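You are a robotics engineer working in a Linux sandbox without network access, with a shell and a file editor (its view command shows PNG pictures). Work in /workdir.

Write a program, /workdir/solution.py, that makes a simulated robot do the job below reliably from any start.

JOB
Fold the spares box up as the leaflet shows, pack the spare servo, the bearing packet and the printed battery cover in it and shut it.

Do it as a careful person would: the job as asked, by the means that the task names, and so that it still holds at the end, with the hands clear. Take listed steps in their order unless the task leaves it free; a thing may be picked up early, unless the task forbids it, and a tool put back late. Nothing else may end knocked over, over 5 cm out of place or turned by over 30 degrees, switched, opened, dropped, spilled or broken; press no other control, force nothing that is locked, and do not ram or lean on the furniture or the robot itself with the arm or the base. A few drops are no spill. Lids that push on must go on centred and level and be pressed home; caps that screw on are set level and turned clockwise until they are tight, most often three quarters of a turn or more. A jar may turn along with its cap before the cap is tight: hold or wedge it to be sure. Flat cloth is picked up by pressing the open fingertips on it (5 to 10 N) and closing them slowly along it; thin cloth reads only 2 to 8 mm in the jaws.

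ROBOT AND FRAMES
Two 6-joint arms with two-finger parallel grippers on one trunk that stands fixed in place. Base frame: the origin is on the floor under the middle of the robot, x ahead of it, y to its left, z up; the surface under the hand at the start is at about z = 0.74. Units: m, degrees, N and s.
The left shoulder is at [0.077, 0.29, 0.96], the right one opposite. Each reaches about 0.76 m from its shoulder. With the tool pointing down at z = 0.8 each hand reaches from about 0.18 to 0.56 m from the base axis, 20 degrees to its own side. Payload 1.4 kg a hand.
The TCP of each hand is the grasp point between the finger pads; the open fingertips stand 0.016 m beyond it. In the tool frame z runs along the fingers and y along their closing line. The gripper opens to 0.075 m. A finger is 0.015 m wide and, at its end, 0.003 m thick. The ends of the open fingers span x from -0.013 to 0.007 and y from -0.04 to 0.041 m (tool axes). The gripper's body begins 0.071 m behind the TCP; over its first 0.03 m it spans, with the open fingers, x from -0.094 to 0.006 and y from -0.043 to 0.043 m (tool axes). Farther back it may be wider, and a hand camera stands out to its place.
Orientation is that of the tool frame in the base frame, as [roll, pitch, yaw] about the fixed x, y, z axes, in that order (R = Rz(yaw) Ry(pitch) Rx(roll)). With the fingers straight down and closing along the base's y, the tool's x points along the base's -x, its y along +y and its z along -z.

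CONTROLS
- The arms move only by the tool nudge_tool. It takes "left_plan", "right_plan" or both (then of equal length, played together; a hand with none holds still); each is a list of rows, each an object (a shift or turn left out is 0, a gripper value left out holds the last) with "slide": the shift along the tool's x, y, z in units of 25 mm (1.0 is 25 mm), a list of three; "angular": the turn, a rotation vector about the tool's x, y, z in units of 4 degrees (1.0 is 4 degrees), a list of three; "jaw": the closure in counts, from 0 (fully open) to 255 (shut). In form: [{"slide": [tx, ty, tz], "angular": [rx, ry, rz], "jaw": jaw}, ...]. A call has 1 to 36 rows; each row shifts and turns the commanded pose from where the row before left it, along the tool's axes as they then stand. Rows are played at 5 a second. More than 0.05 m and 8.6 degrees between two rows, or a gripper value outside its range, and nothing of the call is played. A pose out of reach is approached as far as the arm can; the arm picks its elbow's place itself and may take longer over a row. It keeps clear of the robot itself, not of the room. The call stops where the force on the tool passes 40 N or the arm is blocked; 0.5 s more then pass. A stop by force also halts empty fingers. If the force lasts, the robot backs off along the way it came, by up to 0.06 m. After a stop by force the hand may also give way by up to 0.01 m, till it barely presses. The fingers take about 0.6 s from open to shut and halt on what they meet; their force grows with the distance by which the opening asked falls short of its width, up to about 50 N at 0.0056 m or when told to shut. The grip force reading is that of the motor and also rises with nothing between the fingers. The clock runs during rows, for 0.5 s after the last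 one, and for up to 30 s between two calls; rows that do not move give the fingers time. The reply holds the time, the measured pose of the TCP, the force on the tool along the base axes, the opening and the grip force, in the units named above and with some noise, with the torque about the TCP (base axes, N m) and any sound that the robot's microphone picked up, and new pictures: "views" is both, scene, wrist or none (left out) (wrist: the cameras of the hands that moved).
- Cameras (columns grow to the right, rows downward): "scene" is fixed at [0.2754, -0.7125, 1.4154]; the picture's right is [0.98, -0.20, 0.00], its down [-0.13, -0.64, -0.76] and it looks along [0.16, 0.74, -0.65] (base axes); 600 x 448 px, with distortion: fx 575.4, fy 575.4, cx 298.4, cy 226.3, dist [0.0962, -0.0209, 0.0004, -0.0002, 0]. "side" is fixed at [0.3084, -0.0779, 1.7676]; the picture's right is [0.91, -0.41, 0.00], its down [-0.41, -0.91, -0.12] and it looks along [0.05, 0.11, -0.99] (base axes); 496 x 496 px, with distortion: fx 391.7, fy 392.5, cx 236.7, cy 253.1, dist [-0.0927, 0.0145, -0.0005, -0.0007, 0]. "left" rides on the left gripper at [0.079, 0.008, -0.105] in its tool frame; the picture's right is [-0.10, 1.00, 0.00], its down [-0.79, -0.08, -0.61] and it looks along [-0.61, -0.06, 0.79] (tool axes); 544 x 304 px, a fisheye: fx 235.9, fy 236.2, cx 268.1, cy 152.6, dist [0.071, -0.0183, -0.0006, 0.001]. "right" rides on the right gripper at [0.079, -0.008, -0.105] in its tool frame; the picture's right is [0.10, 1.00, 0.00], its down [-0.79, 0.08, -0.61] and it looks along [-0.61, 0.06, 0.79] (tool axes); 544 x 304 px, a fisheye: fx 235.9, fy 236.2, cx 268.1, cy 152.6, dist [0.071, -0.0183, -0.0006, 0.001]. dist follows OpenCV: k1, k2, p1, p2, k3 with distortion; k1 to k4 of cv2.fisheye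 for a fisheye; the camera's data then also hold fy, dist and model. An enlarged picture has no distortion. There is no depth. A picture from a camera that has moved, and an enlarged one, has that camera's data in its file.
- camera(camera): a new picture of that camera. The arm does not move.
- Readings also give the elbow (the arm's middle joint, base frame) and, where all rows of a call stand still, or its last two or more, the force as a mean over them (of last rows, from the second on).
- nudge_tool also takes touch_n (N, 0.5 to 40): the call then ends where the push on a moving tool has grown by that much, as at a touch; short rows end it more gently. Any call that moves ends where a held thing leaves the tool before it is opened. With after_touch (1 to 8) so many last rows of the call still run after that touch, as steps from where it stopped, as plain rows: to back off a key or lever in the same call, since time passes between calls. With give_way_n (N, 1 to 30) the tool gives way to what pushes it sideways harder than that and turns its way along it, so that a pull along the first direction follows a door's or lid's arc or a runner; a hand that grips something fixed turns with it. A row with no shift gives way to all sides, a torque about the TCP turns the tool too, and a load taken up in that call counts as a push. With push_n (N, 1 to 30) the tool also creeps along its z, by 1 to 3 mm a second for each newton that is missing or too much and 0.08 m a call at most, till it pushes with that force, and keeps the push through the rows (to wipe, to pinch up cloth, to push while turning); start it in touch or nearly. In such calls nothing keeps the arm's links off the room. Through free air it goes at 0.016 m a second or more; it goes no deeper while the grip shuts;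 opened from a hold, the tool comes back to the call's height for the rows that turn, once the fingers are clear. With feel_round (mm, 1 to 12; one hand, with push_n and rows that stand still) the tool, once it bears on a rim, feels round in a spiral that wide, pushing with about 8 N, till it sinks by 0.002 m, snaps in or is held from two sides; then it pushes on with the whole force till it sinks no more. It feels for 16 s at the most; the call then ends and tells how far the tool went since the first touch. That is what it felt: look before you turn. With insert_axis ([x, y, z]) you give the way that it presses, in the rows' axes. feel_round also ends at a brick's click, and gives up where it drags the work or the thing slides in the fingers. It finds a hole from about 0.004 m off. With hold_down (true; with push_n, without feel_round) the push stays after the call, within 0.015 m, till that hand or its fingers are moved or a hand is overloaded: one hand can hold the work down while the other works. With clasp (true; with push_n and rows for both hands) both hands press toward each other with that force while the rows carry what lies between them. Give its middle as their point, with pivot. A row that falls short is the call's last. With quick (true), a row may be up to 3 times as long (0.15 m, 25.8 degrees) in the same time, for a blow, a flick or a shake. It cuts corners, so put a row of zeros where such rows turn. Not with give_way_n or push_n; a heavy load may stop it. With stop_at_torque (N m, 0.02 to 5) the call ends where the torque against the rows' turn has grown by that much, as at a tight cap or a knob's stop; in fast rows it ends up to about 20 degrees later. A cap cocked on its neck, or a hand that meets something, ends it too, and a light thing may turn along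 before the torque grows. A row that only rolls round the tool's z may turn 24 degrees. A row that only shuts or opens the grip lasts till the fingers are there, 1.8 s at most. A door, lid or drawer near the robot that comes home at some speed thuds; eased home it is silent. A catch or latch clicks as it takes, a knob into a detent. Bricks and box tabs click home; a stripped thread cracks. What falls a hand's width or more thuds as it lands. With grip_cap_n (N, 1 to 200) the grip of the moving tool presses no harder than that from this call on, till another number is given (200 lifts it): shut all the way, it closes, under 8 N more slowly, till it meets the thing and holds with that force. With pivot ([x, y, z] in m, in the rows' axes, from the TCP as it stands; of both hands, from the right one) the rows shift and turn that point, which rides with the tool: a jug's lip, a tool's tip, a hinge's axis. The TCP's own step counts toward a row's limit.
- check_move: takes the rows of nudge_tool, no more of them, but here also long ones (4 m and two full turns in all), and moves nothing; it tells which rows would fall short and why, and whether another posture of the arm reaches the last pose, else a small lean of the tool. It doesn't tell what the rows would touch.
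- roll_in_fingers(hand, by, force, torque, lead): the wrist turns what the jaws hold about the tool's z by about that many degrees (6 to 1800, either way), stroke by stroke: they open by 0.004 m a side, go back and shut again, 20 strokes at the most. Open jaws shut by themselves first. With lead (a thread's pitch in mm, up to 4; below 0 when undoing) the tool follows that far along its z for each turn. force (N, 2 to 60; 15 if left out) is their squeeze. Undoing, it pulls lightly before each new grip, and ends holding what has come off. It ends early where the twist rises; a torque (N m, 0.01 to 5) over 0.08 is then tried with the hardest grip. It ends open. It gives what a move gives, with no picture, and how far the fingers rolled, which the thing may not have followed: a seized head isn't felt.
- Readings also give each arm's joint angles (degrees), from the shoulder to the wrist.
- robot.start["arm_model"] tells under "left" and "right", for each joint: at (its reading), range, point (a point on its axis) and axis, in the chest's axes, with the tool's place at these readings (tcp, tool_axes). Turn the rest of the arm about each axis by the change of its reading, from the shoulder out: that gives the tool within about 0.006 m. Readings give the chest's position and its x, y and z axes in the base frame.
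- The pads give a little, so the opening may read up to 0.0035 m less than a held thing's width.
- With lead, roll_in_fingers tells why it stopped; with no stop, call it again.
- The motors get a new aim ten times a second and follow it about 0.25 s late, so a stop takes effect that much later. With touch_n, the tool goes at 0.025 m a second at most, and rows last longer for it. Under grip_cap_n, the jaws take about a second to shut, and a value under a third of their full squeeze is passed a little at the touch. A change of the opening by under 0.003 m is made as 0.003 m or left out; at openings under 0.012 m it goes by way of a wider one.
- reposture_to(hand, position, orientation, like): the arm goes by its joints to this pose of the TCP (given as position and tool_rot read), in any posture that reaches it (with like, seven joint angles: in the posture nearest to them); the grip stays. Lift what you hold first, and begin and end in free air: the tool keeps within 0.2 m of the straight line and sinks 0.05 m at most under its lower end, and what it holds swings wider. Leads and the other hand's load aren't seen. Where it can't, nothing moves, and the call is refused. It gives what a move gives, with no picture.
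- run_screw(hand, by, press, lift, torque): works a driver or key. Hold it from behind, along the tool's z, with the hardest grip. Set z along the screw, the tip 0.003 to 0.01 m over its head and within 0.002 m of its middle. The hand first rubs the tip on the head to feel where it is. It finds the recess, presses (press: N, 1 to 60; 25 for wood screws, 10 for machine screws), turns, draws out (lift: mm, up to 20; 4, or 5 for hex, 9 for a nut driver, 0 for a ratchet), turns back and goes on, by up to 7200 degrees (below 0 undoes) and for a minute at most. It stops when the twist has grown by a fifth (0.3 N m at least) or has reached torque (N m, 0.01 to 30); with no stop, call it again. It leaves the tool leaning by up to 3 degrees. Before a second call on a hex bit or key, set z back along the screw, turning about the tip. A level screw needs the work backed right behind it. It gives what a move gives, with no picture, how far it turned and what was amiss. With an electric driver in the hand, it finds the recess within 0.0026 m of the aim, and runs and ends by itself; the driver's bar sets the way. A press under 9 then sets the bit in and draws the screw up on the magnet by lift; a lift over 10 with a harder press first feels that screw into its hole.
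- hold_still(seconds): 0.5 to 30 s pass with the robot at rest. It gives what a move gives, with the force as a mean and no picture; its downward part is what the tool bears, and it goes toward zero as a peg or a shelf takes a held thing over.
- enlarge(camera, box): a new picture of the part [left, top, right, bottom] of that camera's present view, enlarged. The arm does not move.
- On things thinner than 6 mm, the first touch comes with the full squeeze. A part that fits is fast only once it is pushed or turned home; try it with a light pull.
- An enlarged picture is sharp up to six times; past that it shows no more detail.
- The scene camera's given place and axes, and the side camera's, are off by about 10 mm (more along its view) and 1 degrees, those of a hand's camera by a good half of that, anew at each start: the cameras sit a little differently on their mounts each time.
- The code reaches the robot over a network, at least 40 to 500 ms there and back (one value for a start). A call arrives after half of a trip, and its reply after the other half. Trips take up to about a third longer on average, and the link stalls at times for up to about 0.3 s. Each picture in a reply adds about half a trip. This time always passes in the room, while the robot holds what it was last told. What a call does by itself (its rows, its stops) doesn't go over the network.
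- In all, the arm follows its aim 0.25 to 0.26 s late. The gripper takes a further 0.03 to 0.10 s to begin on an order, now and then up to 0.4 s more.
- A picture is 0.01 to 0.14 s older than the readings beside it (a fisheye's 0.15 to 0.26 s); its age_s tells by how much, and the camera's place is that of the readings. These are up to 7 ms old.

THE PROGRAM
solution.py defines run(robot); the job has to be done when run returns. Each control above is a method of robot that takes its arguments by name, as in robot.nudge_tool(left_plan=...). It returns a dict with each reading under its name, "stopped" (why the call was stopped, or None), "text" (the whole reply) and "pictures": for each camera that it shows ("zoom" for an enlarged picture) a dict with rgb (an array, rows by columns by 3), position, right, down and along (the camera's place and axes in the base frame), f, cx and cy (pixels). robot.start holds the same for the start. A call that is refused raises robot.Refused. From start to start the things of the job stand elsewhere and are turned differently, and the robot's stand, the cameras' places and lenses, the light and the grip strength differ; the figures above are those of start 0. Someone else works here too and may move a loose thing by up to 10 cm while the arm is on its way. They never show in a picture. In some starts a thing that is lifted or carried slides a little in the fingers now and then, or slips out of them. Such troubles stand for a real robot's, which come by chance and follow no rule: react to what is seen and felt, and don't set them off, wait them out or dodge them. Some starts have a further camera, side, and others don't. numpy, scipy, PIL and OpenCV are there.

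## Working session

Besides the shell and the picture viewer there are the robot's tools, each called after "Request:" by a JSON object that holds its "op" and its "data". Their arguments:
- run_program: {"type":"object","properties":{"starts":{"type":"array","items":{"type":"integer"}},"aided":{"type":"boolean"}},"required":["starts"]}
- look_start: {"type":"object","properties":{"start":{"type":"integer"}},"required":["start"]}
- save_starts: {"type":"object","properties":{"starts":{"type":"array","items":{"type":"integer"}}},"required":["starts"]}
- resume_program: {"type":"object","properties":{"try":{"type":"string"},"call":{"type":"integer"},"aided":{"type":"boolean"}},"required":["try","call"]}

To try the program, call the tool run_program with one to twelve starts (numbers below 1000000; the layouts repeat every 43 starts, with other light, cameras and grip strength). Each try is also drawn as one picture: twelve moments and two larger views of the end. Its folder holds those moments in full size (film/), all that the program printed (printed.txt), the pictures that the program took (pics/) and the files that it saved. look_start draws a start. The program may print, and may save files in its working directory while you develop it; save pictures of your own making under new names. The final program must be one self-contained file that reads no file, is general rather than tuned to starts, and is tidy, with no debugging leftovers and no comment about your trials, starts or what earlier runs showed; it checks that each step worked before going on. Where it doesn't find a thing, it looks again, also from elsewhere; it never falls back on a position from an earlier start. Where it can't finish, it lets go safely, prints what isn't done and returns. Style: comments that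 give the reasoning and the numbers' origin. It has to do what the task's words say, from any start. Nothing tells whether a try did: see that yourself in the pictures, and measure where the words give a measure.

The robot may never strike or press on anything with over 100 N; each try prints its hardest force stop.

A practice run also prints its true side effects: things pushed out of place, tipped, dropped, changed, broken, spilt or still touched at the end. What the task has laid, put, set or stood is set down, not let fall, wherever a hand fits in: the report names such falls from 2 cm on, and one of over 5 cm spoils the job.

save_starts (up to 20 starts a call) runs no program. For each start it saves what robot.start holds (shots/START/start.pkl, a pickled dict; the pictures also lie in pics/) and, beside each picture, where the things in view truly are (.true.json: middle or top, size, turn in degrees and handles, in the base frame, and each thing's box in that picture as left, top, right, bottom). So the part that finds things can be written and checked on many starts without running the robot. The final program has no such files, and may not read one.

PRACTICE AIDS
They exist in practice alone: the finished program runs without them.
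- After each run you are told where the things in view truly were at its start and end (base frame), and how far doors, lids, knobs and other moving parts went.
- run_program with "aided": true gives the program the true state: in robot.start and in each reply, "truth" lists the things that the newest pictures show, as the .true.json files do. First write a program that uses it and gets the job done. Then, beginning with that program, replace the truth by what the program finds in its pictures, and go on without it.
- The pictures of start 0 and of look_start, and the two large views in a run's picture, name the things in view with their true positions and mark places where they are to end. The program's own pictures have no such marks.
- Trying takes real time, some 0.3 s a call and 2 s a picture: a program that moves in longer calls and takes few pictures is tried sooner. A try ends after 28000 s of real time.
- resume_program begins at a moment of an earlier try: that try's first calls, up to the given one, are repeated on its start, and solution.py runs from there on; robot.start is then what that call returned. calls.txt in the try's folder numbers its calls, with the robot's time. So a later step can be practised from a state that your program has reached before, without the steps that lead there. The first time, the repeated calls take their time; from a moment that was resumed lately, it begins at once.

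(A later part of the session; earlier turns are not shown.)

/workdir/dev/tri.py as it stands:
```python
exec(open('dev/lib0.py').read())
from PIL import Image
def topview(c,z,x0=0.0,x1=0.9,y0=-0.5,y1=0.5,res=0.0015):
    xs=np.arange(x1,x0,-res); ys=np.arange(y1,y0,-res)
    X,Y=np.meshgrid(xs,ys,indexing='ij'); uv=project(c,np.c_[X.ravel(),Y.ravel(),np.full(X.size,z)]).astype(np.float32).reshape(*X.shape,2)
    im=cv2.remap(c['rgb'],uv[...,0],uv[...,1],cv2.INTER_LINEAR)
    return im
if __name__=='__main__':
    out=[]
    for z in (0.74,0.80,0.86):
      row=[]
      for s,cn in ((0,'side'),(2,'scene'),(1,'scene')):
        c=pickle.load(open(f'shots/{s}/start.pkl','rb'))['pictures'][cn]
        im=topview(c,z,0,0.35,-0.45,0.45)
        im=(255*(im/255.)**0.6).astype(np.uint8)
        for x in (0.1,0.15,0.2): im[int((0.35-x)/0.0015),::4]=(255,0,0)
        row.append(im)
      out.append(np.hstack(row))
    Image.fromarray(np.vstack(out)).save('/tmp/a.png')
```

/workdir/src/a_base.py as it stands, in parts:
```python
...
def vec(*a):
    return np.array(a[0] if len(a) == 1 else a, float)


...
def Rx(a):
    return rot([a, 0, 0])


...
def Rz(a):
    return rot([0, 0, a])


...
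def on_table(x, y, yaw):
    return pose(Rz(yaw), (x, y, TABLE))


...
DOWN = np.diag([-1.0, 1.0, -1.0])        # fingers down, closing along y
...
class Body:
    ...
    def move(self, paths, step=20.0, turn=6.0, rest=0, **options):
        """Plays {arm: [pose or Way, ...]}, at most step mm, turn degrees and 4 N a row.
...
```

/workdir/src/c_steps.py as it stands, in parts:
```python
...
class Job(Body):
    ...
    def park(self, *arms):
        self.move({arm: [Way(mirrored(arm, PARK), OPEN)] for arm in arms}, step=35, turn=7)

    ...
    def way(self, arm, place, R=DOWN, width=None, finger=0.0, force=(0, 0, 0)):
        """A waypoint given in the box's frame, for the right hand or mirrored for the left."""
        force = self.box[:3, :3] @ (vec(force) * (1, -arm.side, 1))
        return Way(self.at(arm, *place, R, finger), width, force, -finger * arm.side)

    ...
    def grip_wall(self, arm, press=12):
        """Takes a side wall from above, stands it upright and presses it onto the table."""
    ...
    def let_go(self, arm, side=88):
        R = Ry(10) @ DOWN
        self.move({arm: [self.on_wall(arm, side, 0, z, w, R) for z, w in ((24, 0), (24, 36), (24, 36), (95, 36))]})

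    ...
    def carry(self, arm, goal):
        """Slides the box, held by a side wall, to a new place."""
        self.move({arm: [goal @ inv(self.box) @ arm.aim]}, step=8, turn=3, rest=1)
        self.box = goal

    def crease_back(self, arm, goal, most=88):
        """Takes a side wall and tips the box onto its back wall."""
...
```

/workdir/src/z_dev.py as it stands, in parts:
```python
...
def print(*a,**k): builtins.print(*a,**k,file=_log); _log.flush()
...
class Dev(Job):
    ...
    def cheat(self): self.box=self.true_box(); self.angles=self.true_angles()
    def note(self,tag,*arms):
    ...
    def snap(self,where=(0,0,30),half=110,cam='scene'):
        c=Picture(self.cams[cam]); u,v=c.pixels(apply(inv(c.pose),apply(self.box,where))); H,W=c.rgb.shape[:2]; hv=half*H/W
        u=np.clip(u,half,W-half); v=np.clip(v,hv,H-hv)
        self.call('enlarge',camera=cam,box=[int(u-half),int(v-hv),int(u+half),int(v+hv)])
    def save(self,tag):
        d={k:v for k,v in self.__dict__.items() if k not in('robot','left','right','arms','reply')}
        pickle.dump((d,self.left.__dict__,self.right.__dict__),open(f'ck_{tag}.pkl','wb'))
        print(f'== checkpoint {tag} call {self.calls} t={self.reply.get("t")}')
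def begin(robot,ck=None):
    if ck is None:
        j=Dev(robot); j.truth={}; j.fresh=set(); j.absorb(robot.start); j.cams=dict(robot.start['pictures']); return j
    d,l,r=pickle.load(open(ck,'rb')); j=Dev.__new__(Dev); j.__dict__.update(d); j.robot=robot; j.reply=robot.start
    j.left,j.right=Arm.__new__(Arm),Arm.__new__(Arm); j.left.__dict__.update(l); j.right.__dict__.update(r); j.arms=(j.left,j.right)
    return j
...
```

```bash
cd /workdir && cat src/c_steps.py src/z_dev.py dev/x8.py dev/x9.py dev/x7.py
```

```text
# ----------------------------------------------------------------------- job
# Hand poses are written for the right hand and mirrored for the left.

def tips(u, v, z, R=DOWN, finger=0.0):
    """The hand's pose that puts the point `finger` mm along the closing line at (u, v, z)."""
    return pose(R, vec(u, v, z) - R[:, 1] * finger)


def mirrored(arm, M):
    return MIRROR @ M @ MIRROR if arm.side > 0 else M


PARK = tips(290, -270, 900, Rx(10) @ DOWN)
OUTER, INNER = -OPEN / 2, OPEN / 2


class Job(Body):

    def __init__(self, robot):
        super().__init__(robot)
        self.box = None
        self.angles = {}

    def other(self, arm):
        return self.left if arm is self.right else self.right

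    def at(self, arm, *place, **options):
        """A pose given in the box's frame."""
        return self.box @ mirrored(arm, tips(*place, **options))

    def picture(self, arm):
        return Picture(self.call('camera', camera=arm.name)['pictures'][arm.name], arm)

    def view_from(self, arm, where):
        self.move({arm: [where]}, step=35, turn=7, rest=3, views='wrist')
        if arm.name not in self.reply.get('pictures', {}):
            return self.picture(arm)
        return Picture(self.reply['pictures'][arm.name], arm)

    def park(self, *arms):
        self.move({arm: [Way(mirrored(arm, PARK), OPEN)] for arm in arms}, step=35, turn=7)

    def rise(self, *arms, height=95):
        self.move({arm: [pose(arm.aim[:3, :3], (*arm.aim[:2, 3], max(arm.aim[2, 3], TABLE + height)))]
                   for arm in arms}, step=25)

    def learn_arms(self):
        pictures = []
        self.park(*self.arms)
        for arm in self.arms:
            for where in (tips(300, -80, 950), tips(360, -120, 815, Rx(-18) @ DOWN),
                          tips(360, -30, 820, Rx(45) @ DOWN), tips(460, -90, 820, Ry(-15) @ DOWN),
                          tips(340, -40, 825, Rz(90) @ DOWN), tips(340, -60, 830, Rx(35) @ Rz(90) @ DOWN)):
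                pictures.append(self.view_from(arm, mirrored(arm, where)))
            self.park(arm)
        self.box, share = calibrate(pictures, self.box)
        for arm in self.arms:
            arm.aim_q = arm.aim_q + arm.offset
            arm.aim = arm.forward(arm.aim_q)[0]
        return share

    def look(self, arms, doubts={}, slip=10.0):
        pictures = [self.picture(arm) for arm in arms]
        self.box, self.angles, sigma, count = track(pictures, self.box, self.angles, doubts, slip)
        return sigma, count

    def drag(self, goal):
        arm = self.right if self.box[1, 3] < 0 else self.left
        self.move({arm: [self.at(arm, 0, -20, 90), self.at(arm, 0, -20, 12)]}, step=25)
        self.move({arm: [self.at(arm, 0, -20, -7)]}, step=4)
        self.note('pressed', arm)
        held = inv(arm.now) @ self.box
        for _ in range(3):
            left = goal @ inv(self.box)
            self.move({arm: [left @ arm.aim]}, step=8, turn=3, rest=1)
            M = arm.now @ held
            self.box = on_table(*(M[:2, 3]), yaw_of(M))
            self.note('drag', arm)
        self.move({arm: [self.at(arm, 0, -20, -5), self.at(arm, 0, -20, 15)]}, step=8)
        self.note('off', arm)
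        self.move({arm: [self.at(arm, -50, -60, 150)]}, step=30, rest=2)
        self.look([arm], slip=15)

    def way(self, arm, place, R=DOWN, width=None, finger=0.0, force=(0, 0, 0)):
        """A waypoint given in the box's frame, for the right hand or mirrored for the left."""
        force = self.box[:3, :3] @ (vec(force) * (1, -arm.side, 1))
        return Way(self.at(arm, *place, R, finger), width, force, -finger * arm.side)

    def tip(self, arm, finger=0.0):
        """Where a point of the closing line is, in the box's frame as the right hand has it."""
        return apply(mirrored(arm, inv(self.box) @ arm.now), (0, finger, 0))

    def hold(self, arm, u=0, v=-40, lean=0, force=22, width=56):
        """Presses the card down with two fingertips, the hand leaning out of the other's way."""
        R = Ry(-lean) @ Rx(30) @ Rz(90) @ DOWN
        self.move({arm: [self.way(arm, p, R, width) for p in ((u, v - 30, 110), (u, v, 50), (u, v, 12))]}, step=30, turn=7)
        self.move({arm: [self.way(arm, (u, v, 1), R)]}, step=3)
        self.move({arm: [self.way(arm, (u, v, 0), R, force=(0, 0, -force))]})
        self.note('hold', arm)

    def unhold(self, arm):
        self.move({arm: [pose(p=(0, 0, 2)) @ arm.aim, pose(p=(0, 0, 50)) @ arm.aim,
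                         pose(p=(0, 30 * arm.side, 110)) @ arm.aim]}, step=15)

    def fold_up(self, arm, u, hinge, depth, length, most, lean=0, extra=0):
        """Folds a panel that lies flat, from v = -hinge to depth mm farther out, to `most` degrees."""

        def finger(angle, radius, tilt, along=0.0, across=0.0, down=0.0, width=OPEN):
            c, s = np.cos(np.radians(angle)), np.sin(np.radians(angle))
            R = Rx(tilt) @ Ry(-lean * np.clip(angle / 90 - 0.5, 0, 1)) @ DOWN
            return self.way(arm, (u, -hinge - radius * c, radius * s), R, width, -width / 2,
                            (0, along * c + across * s, across * c - along * s - down))

        def slipped():
            _, v, z = self.tip(arm, OUTER)
            self.note(f'r {depth - np.hypot(v + hinge, z):.0f}', arm)
            return np.hypot(v + hinge, z) < depth - 10

        self.move({arm: [finger(40, depth + 45, 9)]}, step=30, turn=7)
        for stroke in range(6):
            self.move({arm: [finger(14, depth + 9, 9)]})
            self.move({arm: [finger(0, depth + 5, 9), finger(0, depth + 5, 9, down=4)]}, step=3)
            self.move({arm: [finger(0, depth, 9, along=8, down=4)]}, step=2, rest=1)
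            self.move({arm: [finger(a, depth, 9 + 0.6 * a, along=7, across=length / depth * min(a / 13, 1))
                             for a in (5, 12, 19, 26, 33)]}, turn=8)
            if not slipped():
                break
            self.move({arm: [finger(40, depth + 20, 15)]})
            self.note('back', arm)
        else:
            raise Failed('lift')
        radius = depth - 10
        arc = [finger(a, radius, np.interp(a, (130, 170), (25, 15)), width=20,
                      across=1.1 * length / radius + extra * np.clip((a - 130) / 25, 0, 1))
               for a in np.linspace(55, most, 12)]
        self.move({arm: arc}, step=7, rest=3)
        self.note('most', arm)
        self.move({arm: [finger(a, radius + 2, 25, width=20) for a in np.linspace(most - 20, 65, 5)]
                   + [finger(60, depth + 45, 25)]}, step=14)
        self.note('folded', arm)

    def on_wall(self, arm, side, u, z, width=None, R=DOWN, ear=(0, 0), press=0):
        """A waypoint with the jaws astride a side wall that stands at `side` degrees, or astride
        its ear = (end, angle)."""
        M = about((0, -86, CARD / 2), Rx(90 - side)) @ about((59.7 * ear[0], -86, 0), Rz(ear[0] * ear[1])) \
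            @ tips(u, -86, z, R)
        return Way(self.box @ mirrored(arm, M), width, (0, 0, -press))

    def turn_ear(self, arm, end, start, most, R=DOWN, out=45):
        """Takes an ear by its faces, the jaws set for `start` degrees, and turns it to `most`."""
        name = f"{arm.name} {'back' if end > 0 else 'front'} ear"
        side, first = self.angles[arm.name + ' side'], self.angles.get(name, 0)

        def jaws(side, angle, z, width, askew=0):
            return self.on_wall(arm, side, end * (59.7 + out), z, width, Rz(end * askew) @ R, (end, angle))

        self.move({arm: [self.way(arm, (70 * end, -90, 110)), jaws(side, first, 100, 44, start - first),
                         jaws(side, first, 70, 44, start - first)]}, step=30, turn=8)
        self.move({arm: [jaws(side, first, 24, 44, start - first)]}, step=12)
        self.move({arm: [jaws(side, start, 24, 0)]}, step=3, rest=4, grip_cap_n=200)
        self.note('gripped', arm)
        self.move({arm: [jaws(83, a, 24, 0) for a in np.linspace(start, most, int((most - start) / 6) + 1)]}, turn=7, rest=2)
        self.note('turned', arm)
        rest = 0.545 * (most - 7.5)
        self.move({arm: [jaws(80, a, 24, 0) for a in np.linspace(most, rest, int((most - rest) / 7) + 1)]}, turn=8)
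        self.move({arm: [jaws(side, rest, 24, 24), jaws(side, rest, 24, 24), jaws(side, rest, 85, 24)]}, step=18)
        self.note('ear', arm)

    def pinch_ear(self, arm, end):
        wall = -86 - 54 * np.cos(np.radians(self.angles[arm.name + ' side']))

        def jaws(inward, width, z=26, outer=wall - 7, push=0):
            return self.way(arm, (end * (60 - inward), outer, z), DOWN, width, -width / 2, (-end * push, 0, 0))

        self.move({arm: [jaws(-45, 42, 95), jaws(-45, 42)]}, step=18, turn=8)
        self.move({arm: [jaws(-20, 42), jaws(5, 44, push=2.5), jaws(38, 44, push=2)]}, step=6)
        self.note('ear c', arm)
        self.move({arm: [jaws(40, 24, outer=-92), jaws(42, 0, outer=-89)]}, step=6, rest=4, grip_cap_n=25)
        self.note('ear d', arm)
        self.move({arm: [jaws(38, 42), jaws(5, 46), jaws(-14, 46), jaws(-14, 46, 95)]}, step=12)
        self.note('ear', arm)

    def crease_front(self, goal, most=75):
        """Both hands take the sides and tip the box onto its front wall."""
        R, side = Ry(10) @ DOWN, {arm: self.angles[arm.name + ' side'] for arm in self.arms}

        def both(legs, **options):
            self.move({arm: legs(arm) for arm in self.arms}, **options)

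        both(lambda arm: [self.on_wall(arm, side[arm], 0, z, 40, R) for z in (100, 65)], step=30, turn=7)
        both(lambda arm: [self.on_wall(arm, side[arm], 0, 24, 40, R)], step=12)
        both(lambda arm: [self.on_wall(arm, side[arm], 0, 24, 0, R)], rest=4, grip_cap_n=200)
        both(lambda arm: [self.on_wall(arm, 88, 0, 24, 0, R)])
        self.note('walls', *self.arms)
        held = {arm: inv(self.box) @ arm.aim for arm in self.arms}

        def tipped(arm, box, angle):
            M = box @ pose(p=(120 * (1 - np.cos(np.radians(angle))), 0, 0)) @ about((-62, 0, CARD / 2), Ry(-angle))
            return Way(M @ held[arm], force=(0, 0, -angle / 40))

        both(lambda arm: [tipped(arm, self.box, a) for a in np.linspace(0, most, 19)], rest=2)
        self.note('tipped', *self.arms)
        both(lambda arm: [tipped(arm, goal, a) for a in np.linspace(most, 0, 16)], rest=1)
        self.box = goal
        both(lambda arm: [self.on_wall(arm, 88, 0, z, w, R) for z, w in ((24, 0), (24, 36), (24, 36), (95, 36))])
        self.note('creased', *self.arms)

    def grip_wall(self, arm, press=12):
        """Takes a side wall from above, stands it upright and presses it onto the table."""
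        R, side = Ry(10) @ DOWN, self.angles[arm.name + ' side']
        self.move({arm: [self.on_wall(arm, side, 0, z, 40, R) for z in (100, 65)]}, step=30, turn=7)
        self.move({arm: [self.on_wall(arm, side, 0, 24, 40, R)]}, step=12)
        self.move({arm: [self.on_wall(arm, side, 0, 24, 0, R)]}, rest=4, grip_cap_n=200)
        self.move({arm: [self.on_wall(arm, 92, 0, 24, 0, R, press=press)]})
        self.note('wall', arm)

    def let_go(self, arm, side=88):
        R = Ry(10) @ DOWN
        self.move({arm: [self.on_wall(arm, side, 0, z, w, R) for z, w in ((24, 0), (24, 36), (24, 36), (95, 36))]})

    def roll_front(self, arm, v=-45):
        """One hand raises the front wall and rolls the inner wall over it till the tabs lock."""

        def far_tip(u, z, width, lean=0, tilt=20, push=(0, 0)):
            return self.way(arm, (u, v, z), Ry(-lean) @ Rx(tilt) @ Rz(90) @ DOWN, width, -width / 2, (push[0], 0, push[1]))

        def rolled(angle, radius):
            s, c, half = np.sin(np.radians(angle)), np.cos(np.radians(angle)), np.radians(angle / 2)
            u = -62 + 5 * np.sin(half) + radius * s - 2.3 * c
            z = 54.8 + 5 * np.cos(half) + radius * c + 2.3 * s
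            push = min(40 + 4 * angle, 160) / radius
            width = u + 64 + 14 * np.clip((135 - angle) / 25, 0, 1)
            return far_tip(u, z, max(width, 0), np.interp(angle, (0, 120), (12, 0)),
                           push=(push * c if c > 0 else 0, -push * s))

        self.move({arm: [far_tip(-168, 110, 0, 10, 10), far_tip(-168, 54, 0, 10, 10)]}, step=20, turn=7)
        self.note('before', arm)
        self.move({arm: [far_tip(-141, 62, 0, 12, 15), far_tip(-111, 88, 0, 12, push=(1, 0)),
                         far_tip(-88, 100, 0, 12, push=(1.5, 0)), rolled(0, 44)]}, step=7)
        self.note('raised', arm)
        for first in (0, 30, 60, 90, 120):
            self.move({arm: [rolled(a, np.interp(a, (60, 150), (44, 38))) for a in (first + 10, first + 20, first + 30)]}, step=4)
            self.note(f'roll {first + 30}', arm)
        self.move({arm: [far_tip(-49, 19, 16)]}, step=3, grip_cap_n=200)
        self.note('near', arm)
        self.move({arm: [far_tip(-60, 19, 0)]}, step=2, rest=3)
        self.note('shut', arm)
        self.move({arm: [far_tip(-60, 19, 0)]}, rest=3, grip_cap_n=16)
        self.note('light', arm)
        for z, f in ((17, 12), (13, 20), (9, 22)):
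            self.move({arm: [far_tip(-59.5, z, 0, push=(0, -f))]}, step=2, rest=1)
            self.note(f'down {z}', arm)
        self.move({arm: [far_tip(-59.5, 12, 0)]})
        self.move({arm: [Way(width=30), Way(width=30), Way(width=30)]})
        self.note('open', arm)
        self.rise(arm, height=90)

    def carry(self, arm, goal):
        """Slides the box, held by a side wall, to a new place."""
        self.move({arm: [goal @ inv(self.box) @ arm.aim]}, step=8, turn=3, rest=1)
        self.box = goal

    def crease_back(self, arm, goal, most=88):
        """Takes a side wall and tips the box onto its back wall."""
        R = Ry(-54) @ DOWN
        self.move({arm: [self.on_wall(arm, 90, 20, z, 36, R) for z in (110, 70)]}, step=30, turn=7)
        self.move({arm: [self.on_wall(arm, 90, 20, 30, 36, R)]}, step=12)
        self.move({arm: [self.on_wall(arm, 90, 20, 30, 0, R)]}, rest=4, grip_cap_n=200)
        self.note('wall', arm)
        held = inv(self.box) @ arm.aim

        def tipped(box, angle):
            shift = (240 - box[0, 3]) * (1 - np.cos(np.radians(angle))) / (1 - np.cos(np.radians(most)))
            M = box @ pose(p=(shift, 0, 0)) @ about((62, 0, CARD / 2), Ry(angle))
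            return Way(M @ held, force=(0, 0, -angle / 25))

        self.move({arm: [tipped(self.box, a) for a in np.linspace(0, most, 19)]}, rest=2)
        self.note('tipped', arm)
        self.move({arm: [tipped(goal, a) for a in np.linspace(most, 0, 16)]}, rest=1)
        self.box = goal
        self.move({arm: [self.on_wall(arm, 90, 20, z, w, R) for z, w in ((30, 0), (30, 36), (30, 36), (110, 36))]})
        self.note('creased', arm)

# ---- dev harness
import builtins, pickle, time, traceback
np.set_printoptions(precision=1, suppress=True, linewidth=200)
_log=open('log.txt','a')
def print(*a,**k): builtins.print(*a,**k,file=_log); _log.flush()
SHORT={'left side':'Ls','right side':'Rs','left front ear':'Lfe','right front ear':'Rfe','left back ear':'Lbe','right back ear':'Rbe','front wall':'fr','wall top':'top','inner wall':'in','back wall':'bk','lid':'lid','left lid wing':'Lw','right lid wing':'Rw','lid flap':'fl'}
NAME={'front wall':'front','wall top':'top','inner wall':'inner','back wall':'back','left lid wing':'left wing','right lid wing':'right wing','lid flap':'flap'}
class Dev(Job):
    calls=0; X=np.eye(4); quiet=()
    def call(self,control,**k):
        r=super().call(control,**k); self.calls+=1; self.absorb(r)
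        ex=[l for l in r.get('text','').split('\n') if not l.startswith(('t:','left_','right_','chest','left joints','right joints','stops so far','stopped'))]
        if (ex and control!='enlarge') or r.get('stopped'): print('   NOTE',self.calls,r.get('stopped'),ex)
        return r
    def absorb(self,r):
        if 'truth' in r:
            self.fresh=set()
            for t in r['truth'] or []: self.truth[t['name']]=t; self.fresh.add(t['name'])
    def true_box(self):
        t=self.truth['spares box']; yaw=t['yaw']+90
        s=self.truth.get('spares box right side') or self.truth.get('spares box left side')
        for n,sg in (('right',-1),('left',1)):
            if f'spares box {n} side' in self.fresh:
                a=vec(self.truth[f'spares box {n} side']['axis'])*sg; y2=np.degrees(np.arctan2(a[1],a[0])); yaw=(yaw+y2)/2 if abs(yaw-y2)<2 else yaw; break
        return self.X@on_table(t['centre'][0]*1e3,t['centre'][1]*1e3,yaw)
    def true_angles(self):
        return {NAME.get(n[11:],n[11:]):t['now'] for n,t in self.truth.items() if n.startswith('spares box ') and 'now' in t}
    def cheat(self): self.box=self.true_box(); self.angles=self.true_angles()
    def note(self,tag,*arms):
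        s=f'{self.calls:3d} {tag:10s}'
        if 'spares box' in self.truth:
            B=self.true_box(); t=self.truth['spares box']
            s+=' '+' '.join(f"{SHORT[n[11:]]}{'' if n in self.fresh else '?'}={t['now']:.0f}" for n,t in sorted(self.truth.items()) if n[11:] in SHORT and n.startswith('spares') and abs(t['now'])>0.5 and not (self.quiet and SHORT[n[11:]] in self.quiet and abs(t['now']-90)<3))
            s+=f" | dbox{gap(self.box,B)[[0,1,5]]} z{t['centre'][2]*1e3-741:.0f} t{t['tilt']}"
        else: B=self.box
        for a in arms:
            M=inv(B)@a.now
            s+=f" | {a.name[0].upper()}{M[:3,3]} lag{gap(a.now,a.aim).round(0)} w{a.width:.0f} g{a.grip:.0f} F{a.force.round(0)}"
        print(s)
    def snap(self,where=(0,0,30),half=110,cam='scene'):
        c=Picture(self.cams[cam]); u,v=c.pixels(apply(inv(c.pose),apply(self.box,where))); H,W=c.rgb.shape[:2]; hv=half*H/W
        u=np.clip(u,half,W-half); v=np.clip(v,hv,H-hv)
        self.call('enlarge',camera=cam,box=[int(u-half),int(v-hv),int(u+half),int(v+hv)])
    def save(self,tag):
        d={k:v for k,v in self.__dict__.items() if k not in('robot','left','right','arms','reply')}
        pickle.dump((d,self.left.__dict__,self.right.__dict__),open(f'ck_{tag}.pkl','wb'))
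        print(f'== checkpoint {tag} call {self.calls} t={self.reply.get("t")}')
def begin(robot,ck=None):
    if ck is None:
        j=Dev(robot); j.truth={}; j.fresh=set(); j.absorb(robot.start); j.cams=dict(robot.start['pictures']); return j
    d,l,r=pickle.load(open(ck,'rb')); j=Dev.__new__(Dev); j.__dict__.update(d); j.robot=robot; j.reply=robot.start
    j.left,j.right=Arm.__new__(Arm),Arm.__new__(Arm); j.left.__dict__.update(l); j.right.__dict__.update(r); j.arms=(j.left,j.right)
    return j
def run(robot):
    try: experiment(robot)
    except Exception: print(traceback.format_exc())
def experiment(robot):
    j=begin(robot,'/workdir/runs/021_start6/ck_drag.pkl'); L,R=j.arms
    j.cheat(); j.hold(L); j.cheat(); j.fold_up(R,0,86,54,120,168,extra=7); j.park(R); j.unhold(L); j.park(L)
    j.cheat(); j.hold(R); j.cheat(); j.fold_up(L,0,86,54,120,161,extra=5); j.park(L); j.unhold(R); j.park(R); j.save('sides')
    for arm in (L,R):
        o=j.other(arm); j.cheat(); j.hold(o,-88,width=30,force=22)
        j.cheat(); j.turn_ear(arm,1,j.angles[arm.name+' back ear'],120,out=30)
        j.cheat(); j.pinch_ear(arm,1)
        j.park(arm); j.unhold(o); j.park(o)
    j.save('back')
    for arm in (R,L):
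        o=j.other(arm); j.cheat(); j.hold(o,112,width=30,force=22)
        j.cheat(); j.turn_ear(arm,-1,j.angles[arm.name+' front ear'],60)
        j.cheat(); j.turn_ear(arm,-1,55,167,Rz(180)@DOWN,42)
        j.park(arm); j.unhold(o); j.park(o)
    j.snap(); j.note('end'); j.save('ears')
def experiment(robot):
    j=begin(robot,'/workdir/runs/038_start6/ck_front.pkl'); L,R=j.arms; j.quiet='fr in top Lbe Lfe Ls Rbe Rfe Rs'.split()
    j.cheat(); j.grip_wall(L,press=0); j.carry(L,on_table(305,0,0)); j.let_go(L,90); j.note('carried',L); j.park(L); j.save('carried')
    for arm in (R,L):
        o=j.other(arm); j.cheat(); j.hold(o,170,lean=5)
        j.cheat(); j.fold_up(arm,182,82.4,47.1,106,176,lean=12,extra=3); j.park(arm); j.unhold(o); j.park(o)
    j.snap((100,0,30),140); j.note('wings'); j.save('wings')
def experiment(robot):
    j=begin(robot,'/workdir/runs/035_start6/ck_tipped.pkl'); L,R=j.arms
    j.cheat(); j.grip_wall(L)
    j.cheat(); j.roll_front(R)
    j.park(R); j.let_go(L); j.park(L); j.snap(); j.note('end'); j.save('front')
```

View /workdir/start0/pics/000_scene.png

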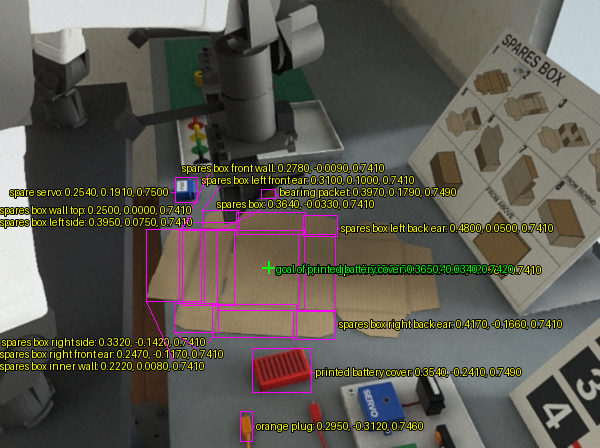

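```bash
cd /workdir && ls runs | tail -5; ls runs/041_start6 runs/041_start6/pics runs/041_start6/film; cat runs/041_start6/printed.txt | tail -30; cat lg mk.sh
```

```text
037_start6
038_start6
039_start6
040_start6
041_start6
runs/041_start6:
calls.txt
ck_carried.pkl
ck_wings.pkl
film
film.png
log.txt
pics
printed.txt
solution.py

runs/041_start6/film:
00_422s.png
01_422s.png
02_445s.png
03_445s.png
04_470s.png
05_470s.png
06_496s.png
07_496s.png
08_523s.png
09_523s.png
10_527s.png
11_527s.png

runs/041_start6/pics:
209_zoom.json
209_zoom.png
257_zoom.json
257_zoom.png
#!/bin/sh
d=$(ls -d runs/* | tail -1); n=${d%%_*}; for x in ${n}_*; do echo "# $x"; cut -c1-${1:-260} $x/log.txt; done
#!/bin/sh
cat src/a_base.py src/b_vision.py src/c_steps.py src/z_dev.py dev/$1.py > solution.py && python3 -m py_compile solution.py
```

View /workdir/runs/041_start6/film/11_527s.png

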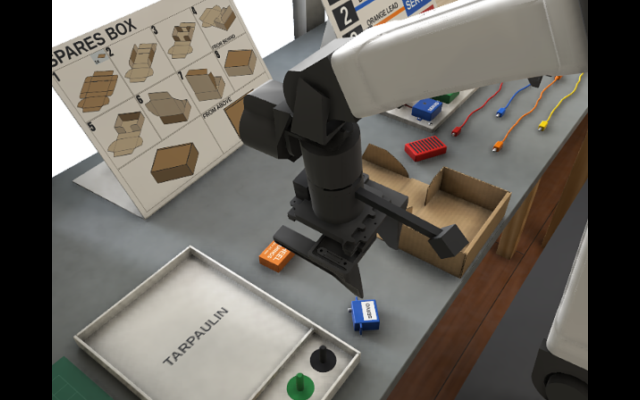

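```bash
cd /workdir && cat runs/041_start6/log.txt | cut -c1-220; python3 -c "
import json
for t in json.load(open('shots/6/pics/000_scene.true.json')): print(t)
" | cut -c1-400
```

```text
165 wall       Lw=1 Rw?=1 | dbox[ 1.  -0.   0.3] z0 t0 | L[-1.4 84.5 23.3] lag[ 1.  1.  1.  0. -0. -0.] w1 g52 F[-2.  2. -0.]
167 carried    Lw=1 Rw?=1 | dbox[ 0.5 -0.6  0.1] z0 t0 | L[ 0.6 87.4 95.5] lag[-1. -1. -0.  0.  0. -0.] w36 g0 F[-1.  0. -2.]
== checkpoint carried call 168 t=436.7
171 hold       Lw=1 Rw=1 | dbox[0. 0. 0.] z0 t0 | L[162.2  42.9  -1.1] lag[ 8. -3.  1. -1. -2. -1.] w57 g0 F[ 1.  0. 24.]
176 r 19       Lw=1 | dbox[0. 0. 0.] z0 t0 | R[173.6 -54.   50.1] lag[  8. -35.  -6.  -6.  -0.  -2.] w74 g0 F[ 4.  2. -1.]
177 back       Lw=1 | dbox[0. 0. 0.] z0 t0 | R[181.4 -95.8  55.1] lag[ 1. -2. -2. -1.  0.  0.] w74 g0 F[0. 0. 1.]
181 r 20       Lw=1 Rw=1 | dbox[0. 0. 0.] z0 t0 | R[174.8 -56.1  48.1] lag[  7. -33.  -4.  -6.  -0.  -2.] w74 g0 F[ 3.  1. -1.]
182 back       Lw=1 Rw=1 | dbox[0. 0. 0.] z0 t0 | R[180.3 -96.3  53.9] lag[ 2. -1. -1. -0. -0.  0.] w74 g0 F[-4. -2. -0.]
186 r 9        Lw=1 Rw=32 | dbox[0. 0. 0.] z0 t0 | R[178.4 -82.2  39.2] lag[ 4. -7.  5. -2. -1. -0.] w75 g2 F[-2. -4. -0.]
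187 most       Lw=1 Rw=172 | dbox[0. 0. 0.] z0 t0 | R[176.  -35.7   7.3] lag[ 6. -0. -2.  0. -1. -0.] w20 g0 F[-2. -2.  9.]
188 folded     Lw=1 Rw=95 | dbox[0. 0. 0.] z0 t0 | R[178.9 -95.8  92.3] lag[ 3.  1.  3. -0. -0.  0.] w74 g0 F[-2. -0. -1.]
194 hold       Lw=1 Rw=95 | dbox[0. 0. 0.] z0 t0 | R[158.8 -41.6  -2.7] lag[11.  2.  3.  1. -2.  1.] w56 g0 F[ 1. -1. 24.]
199 r 5        Lw=22 Rw=95 | dbox[0. 0. 0.] z0 t0 | L[179.9  87.6  36. ] lag[ 2.  1.  8.  0. -0.  0.] w75 g2 F[ 6.  4. -0.]
200 most       Lw=172 Rw=95 | dbox[0. 0. 0.] z0 t0 | L[177.8  35.    8.3] lag[ 4.  1. -3.  1. -1. -0.] w20 g0 F[-3.  2.  9.]
201 folded     Lw=94 Rw=95 | dbox[0. 0. 0.] z0 t0 | L[182.9  95.6  92.9] lag[-1. -1.  3.  0. -0.  0.] w74 g0 F[-2.  0. -1.]
205 wings      Lw?=94 Rw?=95 | dbox[-1.  0.  0.] z0 t0
== checkpoint wings call 205 t=None
time_s
things
```

```bash
cd /workdir && cat >> src/c_steps.py <<'EOF'

    def swing_lid(self, pusher, holder):
        """One hand holds the box down by a side wall while the other brings the lid over."""
        flat = Rx(65) @ DOWN
        self.move({holder: [self.way(holder, p, flat, 0) for p in ((-22, -110, 120), (-22, -72, 66))]}, step=25, turn=7)
        self.move({holder: [self.way(holder, (-22, -72, 54), flat), self.way(holder, (-22, -72, 53), flat, force=(0, 0, -15))]}, step=3)
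        self.note('held', holder)

        def under(angle, v):
            c, s = np.cos(np.radians(angle)), np.sin(np.radians(angle))
            radius = np.interp(angle, (17, 90), (160, 140))
            return self.way(pusher, (62 + radius * c, v, radius * s), Rz(np.interp(angle, (17, 60), (0, 10))) @ Rx(60) @ DOWN, 0)

        def behind(rise, force=1.0):
            c, s = np.cos(np.radians(rise)), np.sin(np.radians(rise))
            off = 2.5 + 4.5 * s
            R = Rz(10 * s) @ Rx(np.interp(rise, (0, 60), (35, 60))) @ DOWN
            return self.way(pusher, (62 - 86 * c + off * s, -45, 54.8 + 86 * s + off * c), R,
                            force=force * vec(-1.5, 0, -np.interp(rise, (0, 60, 90), (3, 2.5, 1))))

        self.move({pusher: [under(40, -150), under(17, -110)]}, step=25, turn=7)
        self.move({pusher: [under(17, -66)]}, step=8)
        self.note('under', pusher)
        self.snap((100, 0, 50), 150)
        for a in (35, 55, 75):
            self.move({pusher: [under(b, np.interp(b, (30, 75), (-66, -45))) for b in (a - 10, a)]}, step=8)
            self.note(f'chain {a}', pusher)
        for rise in (85, 70, 55):
            self.move({pusher: [behind(rise + 7), behind(rise)]}, step=6)
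            self.note(f'rise {rise}', pusher, holder)
        self.snap((0, 0, 60), 150)
        self.move({holder: [self.way(holder, p, flat) for p in ((-22, -72, 56), (-25, -100, 68), (-40, -150, 110))]}, step=8)
        self.note('let', pusher)
        for rise in (40, 25, 12, 1):
            self.move({pusher: [behind(rise + 7), behind(rise)]}, step=6)
            self.note(f'rise {rise}', pusher)
        self.snap((0, 0, 40), 120)
EOF
cat > dev/x10.py <<'EOF'
def experiment(robot):
    j=begin(robot,'/workdir/runs/041_start6/ck_wings.pkl'); L,R=j.arms; j.quiet='fr in top Lbe Lfe Ls Rbe Rfe Rs'.split()
    j.cheat(); j.grip_wall(L,press=0); j.carry(L,on_table(350,0,0)); j.let_go(L,90); j.note('carried',L)
    j.cheat(); j.crease_back(L,on_table(375,0,0)); j.park(L); j.snap((100,0,30),140); j.note('back'); j.save('open')
    j.cheat(); j.swing_lid(R,L); j.save('down')
EOF
./mk.sh x10
```

```text
(no output)
```

Request:
{"op": "resume_program", "data": {"try": "041_start6", "call": 205, "aided": true}}

```text
start 6: the program ran to its end; ended at 595 s after 32 calls; force stops 0; side effects: spares box lid is still touched; picture: runs/042_start6/film.png
truly, at the start (base frame, m): spares box middle [0.373, 0.037, 0.741], turned -91.0 degrees; spare servo middle [0.334, 0.242, 0.75], turned -49.0 degrees; spares box inside top [0.374, 0.037, 0.742], turned -91.0 degrees; bearing packet middle [0.511, 0.222, 0.749], turned 95.0 degrees; printed battery cover middle [0.392, -0.167, 0.749], turned 151.0 degrees; spares box right front ear middle [0.281, -0.074, 0.741], turned to -0.0 degrees (shut 90.0, open 0.0); spares box left side middle [0.375, 0.15, 0.741], turned to -0.0 degrees (shut 90.0, open 0.0); spares box left front ear middle [0.286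, 0.152, 0.741], turned to -0.0 degrees (shut 90.0, open 0.0); spares box right side middle [0.37, -0.076, 0.741], turned to -0.0 degrees (shut 90.0, open 0.0); spares box front wall middle [0.284, 0.039, 0.741], turned to -0.0 degrees (shut 90.0, open 0.0); spares box wall top middle [0.254, 0.04, 0.741], turned to -0.0 degrees (shut 90.0, open 0.0); spares box inner wall middle [0.225, 0.04, 0.741], turned to -0.0 degrees (shut 90.0, open 0.0); spares box left back ear middle [0.464, 0.148, 0.741], turned to 0.0 degrees (shut 90.0, open 0.0); white tray middle [0.465, 0.405, 0.758], turned -90.0 degrees; spares box right back ear middle [0.459, -0.077, 0.741], turned to 0.0 degrees (shut 90.0, open 0.0); orange plug middle [0.345, -0.262, 0.746], turned -90.0 degrees
truly, at the end (base frame, m): spares box middle [0.28, 0.045, 0.741], turned -131.0 degrees; spare servo middle [0.334, 0.242, 0.75], turned -49.0 degrees; spares box inside top [0.281, 0.044, 0.742], turned -131.0 degrees; bearing packet middle [0.511, 0.222, 0.749], turned 95.0 degrees; printed battery cover middle [0.456, -0.169, 0.749], turned 150.0 degrees; spares box lid middle [0.362, -0.028, 0.841], turned to 20.9 degrees (shut 90.0, open 0.0); spares box back wall middle [0.338, -0.007, 0.763], turned to 53.6 degrees (shut 90.0, open 0.0); spares box right back ear middle [0.286, -0.038, 0.768], turned to 90.0 degrees (shut 90.0, open 0.0); spares box right lid wing middle [0.295, -0.076, 0.849], turned to 95.1 degrees (shut 90.0, open 0.0); spares box left back ear middle [0.362, 0.048, 0.767], turned to 90.0 degrees (shut 90.0, open 0.0); spares box left side middle [0.336, 0.109, 0.768], turned to 91.4 degrees (shut 90.0, open 0.0); spares box left lid wing middle [0.402, 0.045, 0.849], turned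 to 94.3 degrees (shut 90.0, open 0.0); spares box lid flap middle [0.378, -0.042, 0.919], turned to 0.1 degrees (shut 90.0, open 0.0); spares box right side middle [0.223, -0.02, 0.768], turned to 89.2 degrees (shut 90.0, open 0.0); spares box wall top middle [0.235, 0.085, 0.795], turned to 89.8 degrees (shut 90.0, open 0.0); spares box inner wall middle [0.237, 0.083, 0.768], turned to 89.4 degrees (shut 90.0, open 0.0)
truly, parts that move: spares box right front ear turns from 90 (shut) to 0 (open) degrees: -0 at the start, -0 to -0 on the way, -0 at the end; spares box left side turns from 90 (shut) to 0 (open) degrees: -0 at the start, -0 to 91.4 on the way, 91.4 at the end; spares box left front ear turns from 90 (shut) to 0 (open) degrees: -0 at the start, -0 to 89.6 on the way, 89.6 at the end; spares box right side turns from 90 (shut) to 0 (open) degrees: -0 at the start, -0 to 89.3 on the way, 89.2 at the end; spares box front wall turns from 90 (shut) to 0 (open) degrees: -0 at the start, -0 to 89.5 on the way, 89.5 at the end; spares box wall top turns from 90 (shut) to 0 (open) degrees: -0 at the start, -0 to 89.9 on the way, 89.8 at the end; spares box inner wall turns from 90 (shut) to 0 (open) degrees: -0 at the start, -0 to 89.4 on the way, 89.4 at the end; spares box left back ear turns from 90 (shut) to 0 (open) degrees: 0 at the start, 0 to 91 on the way, 90 at the end
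```

```bash
cd /workdir && ./lg 230; ls runs/042*/pics
```

```text
# runs/042_start6
209 wall       Lw=94 Rw?=95 | dbox[3.  1.  0.3] z0 t0 | L[-1.6 84.5 23.1] lag[-1. -0.  1.  0. -0. -0.] w1 g52 F[-3.  3.  1.]
211 carried    Lw=94 Rw?=95 | dbox[ 0.5 -0.2  0.1] z0 t0 | L[ 2.2 88.  94. ] lag[-3. -2.  1.  0.  0.  0.] w36 g0 F[-2.  1. -1.]
214 wall       Lw=94 Rw?=95 | dbox[-1.   3.  -0.8] z1 t1 | L[18.  85.9 26.2] lag[ 2. -3.  4. -0. -0.  0.] w1 g52 F[0. 0. 3.]
215 tipped     bk=85 Lw=94 Rw?=95 | dbox[-33.   -0.6   1.2] z63 t85 | L[23.7 84.1 45.2] lag[-10.   2.  -1.   1.   2.  -0.] w1 g52 F[ 3. -0.  4.]
217 creased    bk=30 Lw=94 Rw?=95 | dbox[ 0.6  3.5 -0.7] z0 t0 | L[ 18.2  83.  109.9] lag[ 0. -0.  0. -0.  0.  0.] w36 g0 F[ 1.  0. -3.]
219 back       bk?=30 Lw?=94 Rw?=95 | dbox[ 0.6  3.5 -0.7] z0 t0
== checkpoint open call 219 t=None
221 held       bk=30 Lw=94 Rw?=95 | dbox[-0. -1.  0.] z0 t0 | L[-26.8  74.3  49.1] lag[ 5. -1.  4. -1. -1.  0.] w0 g40 F[-3.  2. 19.]
223 under      bk=31 Lw=94 Rw=95 | dbox[ 1. -1.  0.] z0 t0 | R[198.1 -65.2  54. ] lag[16.  0. -7. -1.  1.  2.] w0 g40 F[-3. -1.  0.]
225 chain 35   bk=45 Lw=94 Rw=95 | dbox[ 1. -1.  0.] z0 t0 | R[172.  -65.7  81.5] lag[16.  3.  7.  0. -0.  2.] w0 g40 F[-2. -1. -1.]
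226 chain 55   bk=64 Lw=94 lid=3 Rw=95 | dbox[ 1. -1.  0.] z0 t0 | R[140.  -55.5 114.6] lag[ 7.  2.  8.  0. -1.  0.] w0 g40 F[-3. -1. -1.]
227 chain 75   bk=72 Lw=94 lid=5 Rw=95 | dbox[ 1. -1.  0.] z0 t0 | R[ 99.1 -43.3 136.5] lag[-1. -1.  3. -0.  0.  0.] w0 g40 F[ 6. -0. -0.]
228 rise 85    bk=90 Lw=94 lid=11 Rw=95 | dbox[ 1. -1.  0.] z0 t0 | R[ 53.6 -43.6 134.5] lag[ 7. -0.  7.  1. -1. -0.] w0 g40 F[ 6. -0. -1.] | L[-27.   74.   49.1] lag[ 4. -1.  4. -0. -1.  0.] w0 g40 F[-1.  0. 17.]
229 rise 70    bk?=90 Lw=94 lid=26 Rw=95 | dbox[ 1. -1.  0.] z0 t0 | R[ 33.2 -44.6 128.4] lag[ 5.  1. 10.  1. -1. -0.] w0 g40 F[ 3. -1. -1.] | L[-27.   74.   49.1] lag[ 4. -1.  4. -0. -1.  0.] w0 g40 F[-2.  2. 18.]
230 rise 55    bk?=90 Lw=94 lid=43 Rw=95 | dbox[-0.  -1.  -0.3] z0 t0 | R[ 11.4 -46.3 117.6] lag[ 7.  2. 11.  2. -1.  0.] w0 g40 F[ 3.  0. -0.] | L[-26.4  73.8  49. ] lag[ 4. -1.  4. -0. -1.  0.] w0 g40 F[-1.  1. 18.]
232 let        bk=53 Lw=94 lid=21 Rw=95 | dbox[-88.7  23.1 -34. ] z0 t0 | R[121.4  -1.7 117.4] lag[ 7.  2. 11.  2. -1.  0.] w0 g40 F[ 3.  0. -2.]
233 rise 40    bk=50 Lw=94 lid=20 Rw=95 | dbox[-104.6   34.3  -39.4] z0 t0 | R[123.2  -5.5 101. ] lag[13.  4. 13.  2. -2. -0.] w0 g40 F[ 0. -1. -1.]
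234 rise 25    bk=51 Lw=94 lid=20 Rw=95 | dbox[-107.5   37.4  -40.8] z0 t0 | R[116.2 -13.3  83. ] lag[15.  5. 12.  2. -3. -0.] w0 g40 F[ 2. -0. -0.]
235 rise 12    bk=53 Lw=94 lid=21 Rw=95 | dbox[-107.5   37.4  -41.2] z0 t0 | R[110.4 -19.4  66. ] lag[16.  6. 10.  2. -3. -0.] w0 g40 F[ 1. -0. -0.]
236 rise 1     bk=54 Lw=94 lid=21 Rw=95 | dbox[-108.5   38.4  -41.2] z0 t0 | R[108.9 -23.1  46.1] lag[18.  7. 13.  2. -3. -0.] w0 g40 F[ 0. -0.  2.]
== checkpoint down call 237 t=None
258_zoom.json
258_zoom.png
273_zoom.json
273_zoom.png
278_zoom.json
278_zoom.png
286_zoom.json
286_zoom.png
292_zoom.json
292_zoom.png
```

```bash
cd /workdir && cat dev/lay.py; python3 - <<'EOF'
import json,numpy as np
for s in range(20):
    T={}
    import glob
    for f in sorted(glob.glob(f'shots/{s}/pics/*.true.json')):
        for t in json.load(open(f))['things']: T[t['name']]=t
    b=T['spares box']; c=np.array(b['centre'][:2])*1e3; yaw=b['yaw']+90; a=np.radians(yaw); R=np.array([[np.cos(a),np.sin(a)],[-np.sin(a),np.cos(a)]])
    o=f"{s:2d} box {c[0]:.0f},{c[1]:.0f},{yaw:.0f} side={len(glob.glob(f'shots/{s}/pics/*side.png'))}"
    for n in ('spare servo','bearing packet','printed battery cover','white tray'):
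        if n in T:
            p=np.array(T[n]['centre'][:2])*1e3; q=R@(p-c); o+=f" | {n.split()[-1][:3]} {p[0]:.0f},{p[1]:.0f},{T[n]['yaw']:.0f} ({q[0]:.0f},{q[1]:.0f})"
        else: o+=f' | {n} -'
    print(o)
print(T['spare servo'],T['bearing packet'],T['printed battery cover'],T.get('white tray'),sep='\n'); print(list(T))
EOF
```

```text
import sys
exec(open('dev/tri.py').read().split("if __name__")[0].replace("exec(open('dev/lib0.py').read())","exec(open('dev/lib0.py').read().split('import builtins')[0])"))
ims=[]
for s in map(int,sys.argv[1:]):
    c=pickle.load(open(f'shots/{s}/start.pkl','rb'))['pictures']['side']
    im=topview(c,0.74,0.1,0.9,-0.55,0.55,0.0025)
    im=(255*(im/255.)**0.7).astype(np.uint8).copy()
    for x in (0.2,0.4,0.6,0.8): im[int((0.9-x)/0.0025),::6]=(255,0,0)
    for y in (-0.4,-0.2,0,0.2,0.4): im[::6,int((0.55-y)/0.0025)]=(255,0,0)
    cv2.putText(im,str(s),(5,20),0,0.7,(255,255,0),2)
    ims.append(im)
Image.fromarray(np.vstack([np.hstack(ims[i:i+4]) for i in range(0,len(ims),4)])).save('/tmp/a.png')
 0 box 364,-33,-16 side=1 | ser 254,191,-93 (-167,185) | pac 397,179,-88 (-27,213) | cov 354,-241,-85 (48,-203) | white tray -
 1 box 391,93,0 side=1 | ser 327,283,-10 (-64,190) | pac 438,278,166 (47,185) | cov 293,-112,-59 (-98,-205) | white tray -
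 2 box 308,34,-7 side=1 | ser 231,191,-51 (-96,146) | pac 330,208,-26 (1,175) | cov 316,-186,-123 (35,-217) | tra 365,355,-90 (17,326)
 3 box 349,38,29 side=1 | ser 279,243,92 (38,213) | pac 390,245,-96 (136,161) | cov 258,-188,87 (-189,-154) | tra 365,405,-90 (192,313)
 4 box 331,-39,-12 side=1 | ser 287,201,-77 (-93,226) | pac 386,155,-130 (13,201) | cov 284,-198,-170 (-13,-165) | white tray -
 5 box 477,-84,-6 side=1 | ser 356,74,-107 (-137,144) | pac 542,99,-104 (46,189) | cov 466,-293,-123 (11,-209) | tra 515,255,-90 (2,341)
 6 box 373,37,-1 side=1 | ser 334,242,-49 (-43,204) | pac 511,222,95 (135,187) | cov 392,-167,151 (23,-204) | tra 465,405,-90 (86,370)
 7 box 383,81,3 side=1 | ser 199,134,96 (-181,63) | pac 326,212,7 (-50,134) | cov 272,-228,-99 (-127,-303) | tra 365,355,-90 (-4,275)
 8 box 336,21,32 side=1 | ser 307,200,13 (70,167) | pac 406,205,106 (157,119) | cov 376,-231,-15 (-100,-235) | white tray -
 9 box 466,41,-25 side=1 | ser 406,229,-3 (-134,145) | pac 695,123,-173 (173,171) | cov 487,-180,62 (112,-191) | white tray -
10 box 414,-74,19 side=1 | ser 353,140,65 (12,222) | pac 482,156,-93 (139,195) | cov 322,-289,-101 (-157,-173) | tra 415,305,-90 (124,358)
11 box 369,61,29 side=1 | ser 316,241,-44 (41,183) | pac 580,241,49 (272,55) | cov 475,-143,-144 (-6,-230) | white tray -
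12 box 367,16,17 side=1 | ser 380,191,155 (64,164) | pac 488,203,-39 (170,143) | cov 426,-181,80 (-1,-206) | white tray -
13 box 373,-63,-32 side=1 | ser 270,148,41 (-199,124) | pac 512,93,-178 (35,206) | cov 311,-278,148 (61,-215) | white tray -
14 box 328,16,-21 side=1 | ser 269,178,143 (-113,130) | pac 571,186,-152 (166,246) | cov 270,-217,29 (29,-238) | tra 415,355,-90 (-40,348)
15 box 380,-7,-23 side=1 | ser 264,201,165 (-188,146) | pac 407,200,156 (-56,201) | cov 300,-211,-62 (6,-219) | tra 365,355,-90 (-155,327)
16 box 360,77,6 side=1 | ser 261,242,43 (-81,174) | pac 441,235,-147 (97,149) | cov 469,-127,129 (87,-214) | white tray -
17 box 362,11,-28 side=1 | ser 540,193,170 (72,244) | pac 460,192,-119 (2,206) | cov 383,-212,-94 (123,-187) | white tray -
18 box 339,16,-18 side=1 | ser 302,189,158 (-89,153) | pac 502,186,-54 (102,212) | cov 325,-230,-123 (63,-238) | white tray -
19 box 408,-87,24 side=1 | ser 241,122,26 (-68,259) | pac 507,135,111 (181,163) | cov 393,-267,41 (-87,-158) | white tray -
{'name': 'spare servo', 'centre': [0.241, 0.122, 0.75], 'size': [0.054, 0.041, 0.02], 'yaw': 26.0, 'tilt': 0, 'foot_top_z': [0.74, 0.76], 'box': [140, 284, 159, 308]}
{'name': 'bearing packet', 'centre': [0.507, 0.135, 0.749], 'size': [0.056, 0.038, 0.018], 'yaw': 111.0, 'tilt': 0, 'foot_top_z': [0.74, 0.758], 'box': [196, 188, 223, 208]}
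{'name': 'printed battery cover', 'centre': [0.393, -0.267, 0.75], 'size': [0.044, 0.072, 0.018], 'yaw': 41.0, 'tilt': 2, 'foot_top_z': [0.74, 0.761], 'box': [329, 322, 351, 345]}
None
['spares box', 'spare servo', 'spares box inside', 'bearing packet', 'printed battery cover', 'spares box front wall', 'spares box wall top', 'spares box right front ear', 'spares box inner wall', 'spares box right side', 'spares box left front ear', 'spares box left side', 'spares box back wall', 'spares box right back ear', 'red plug', 'spares box left back ear']
```

```bash
cd /workdir && python3 dev/lay.py 2 5 7 8 9 11 13 19
```

```text
(no output)
```

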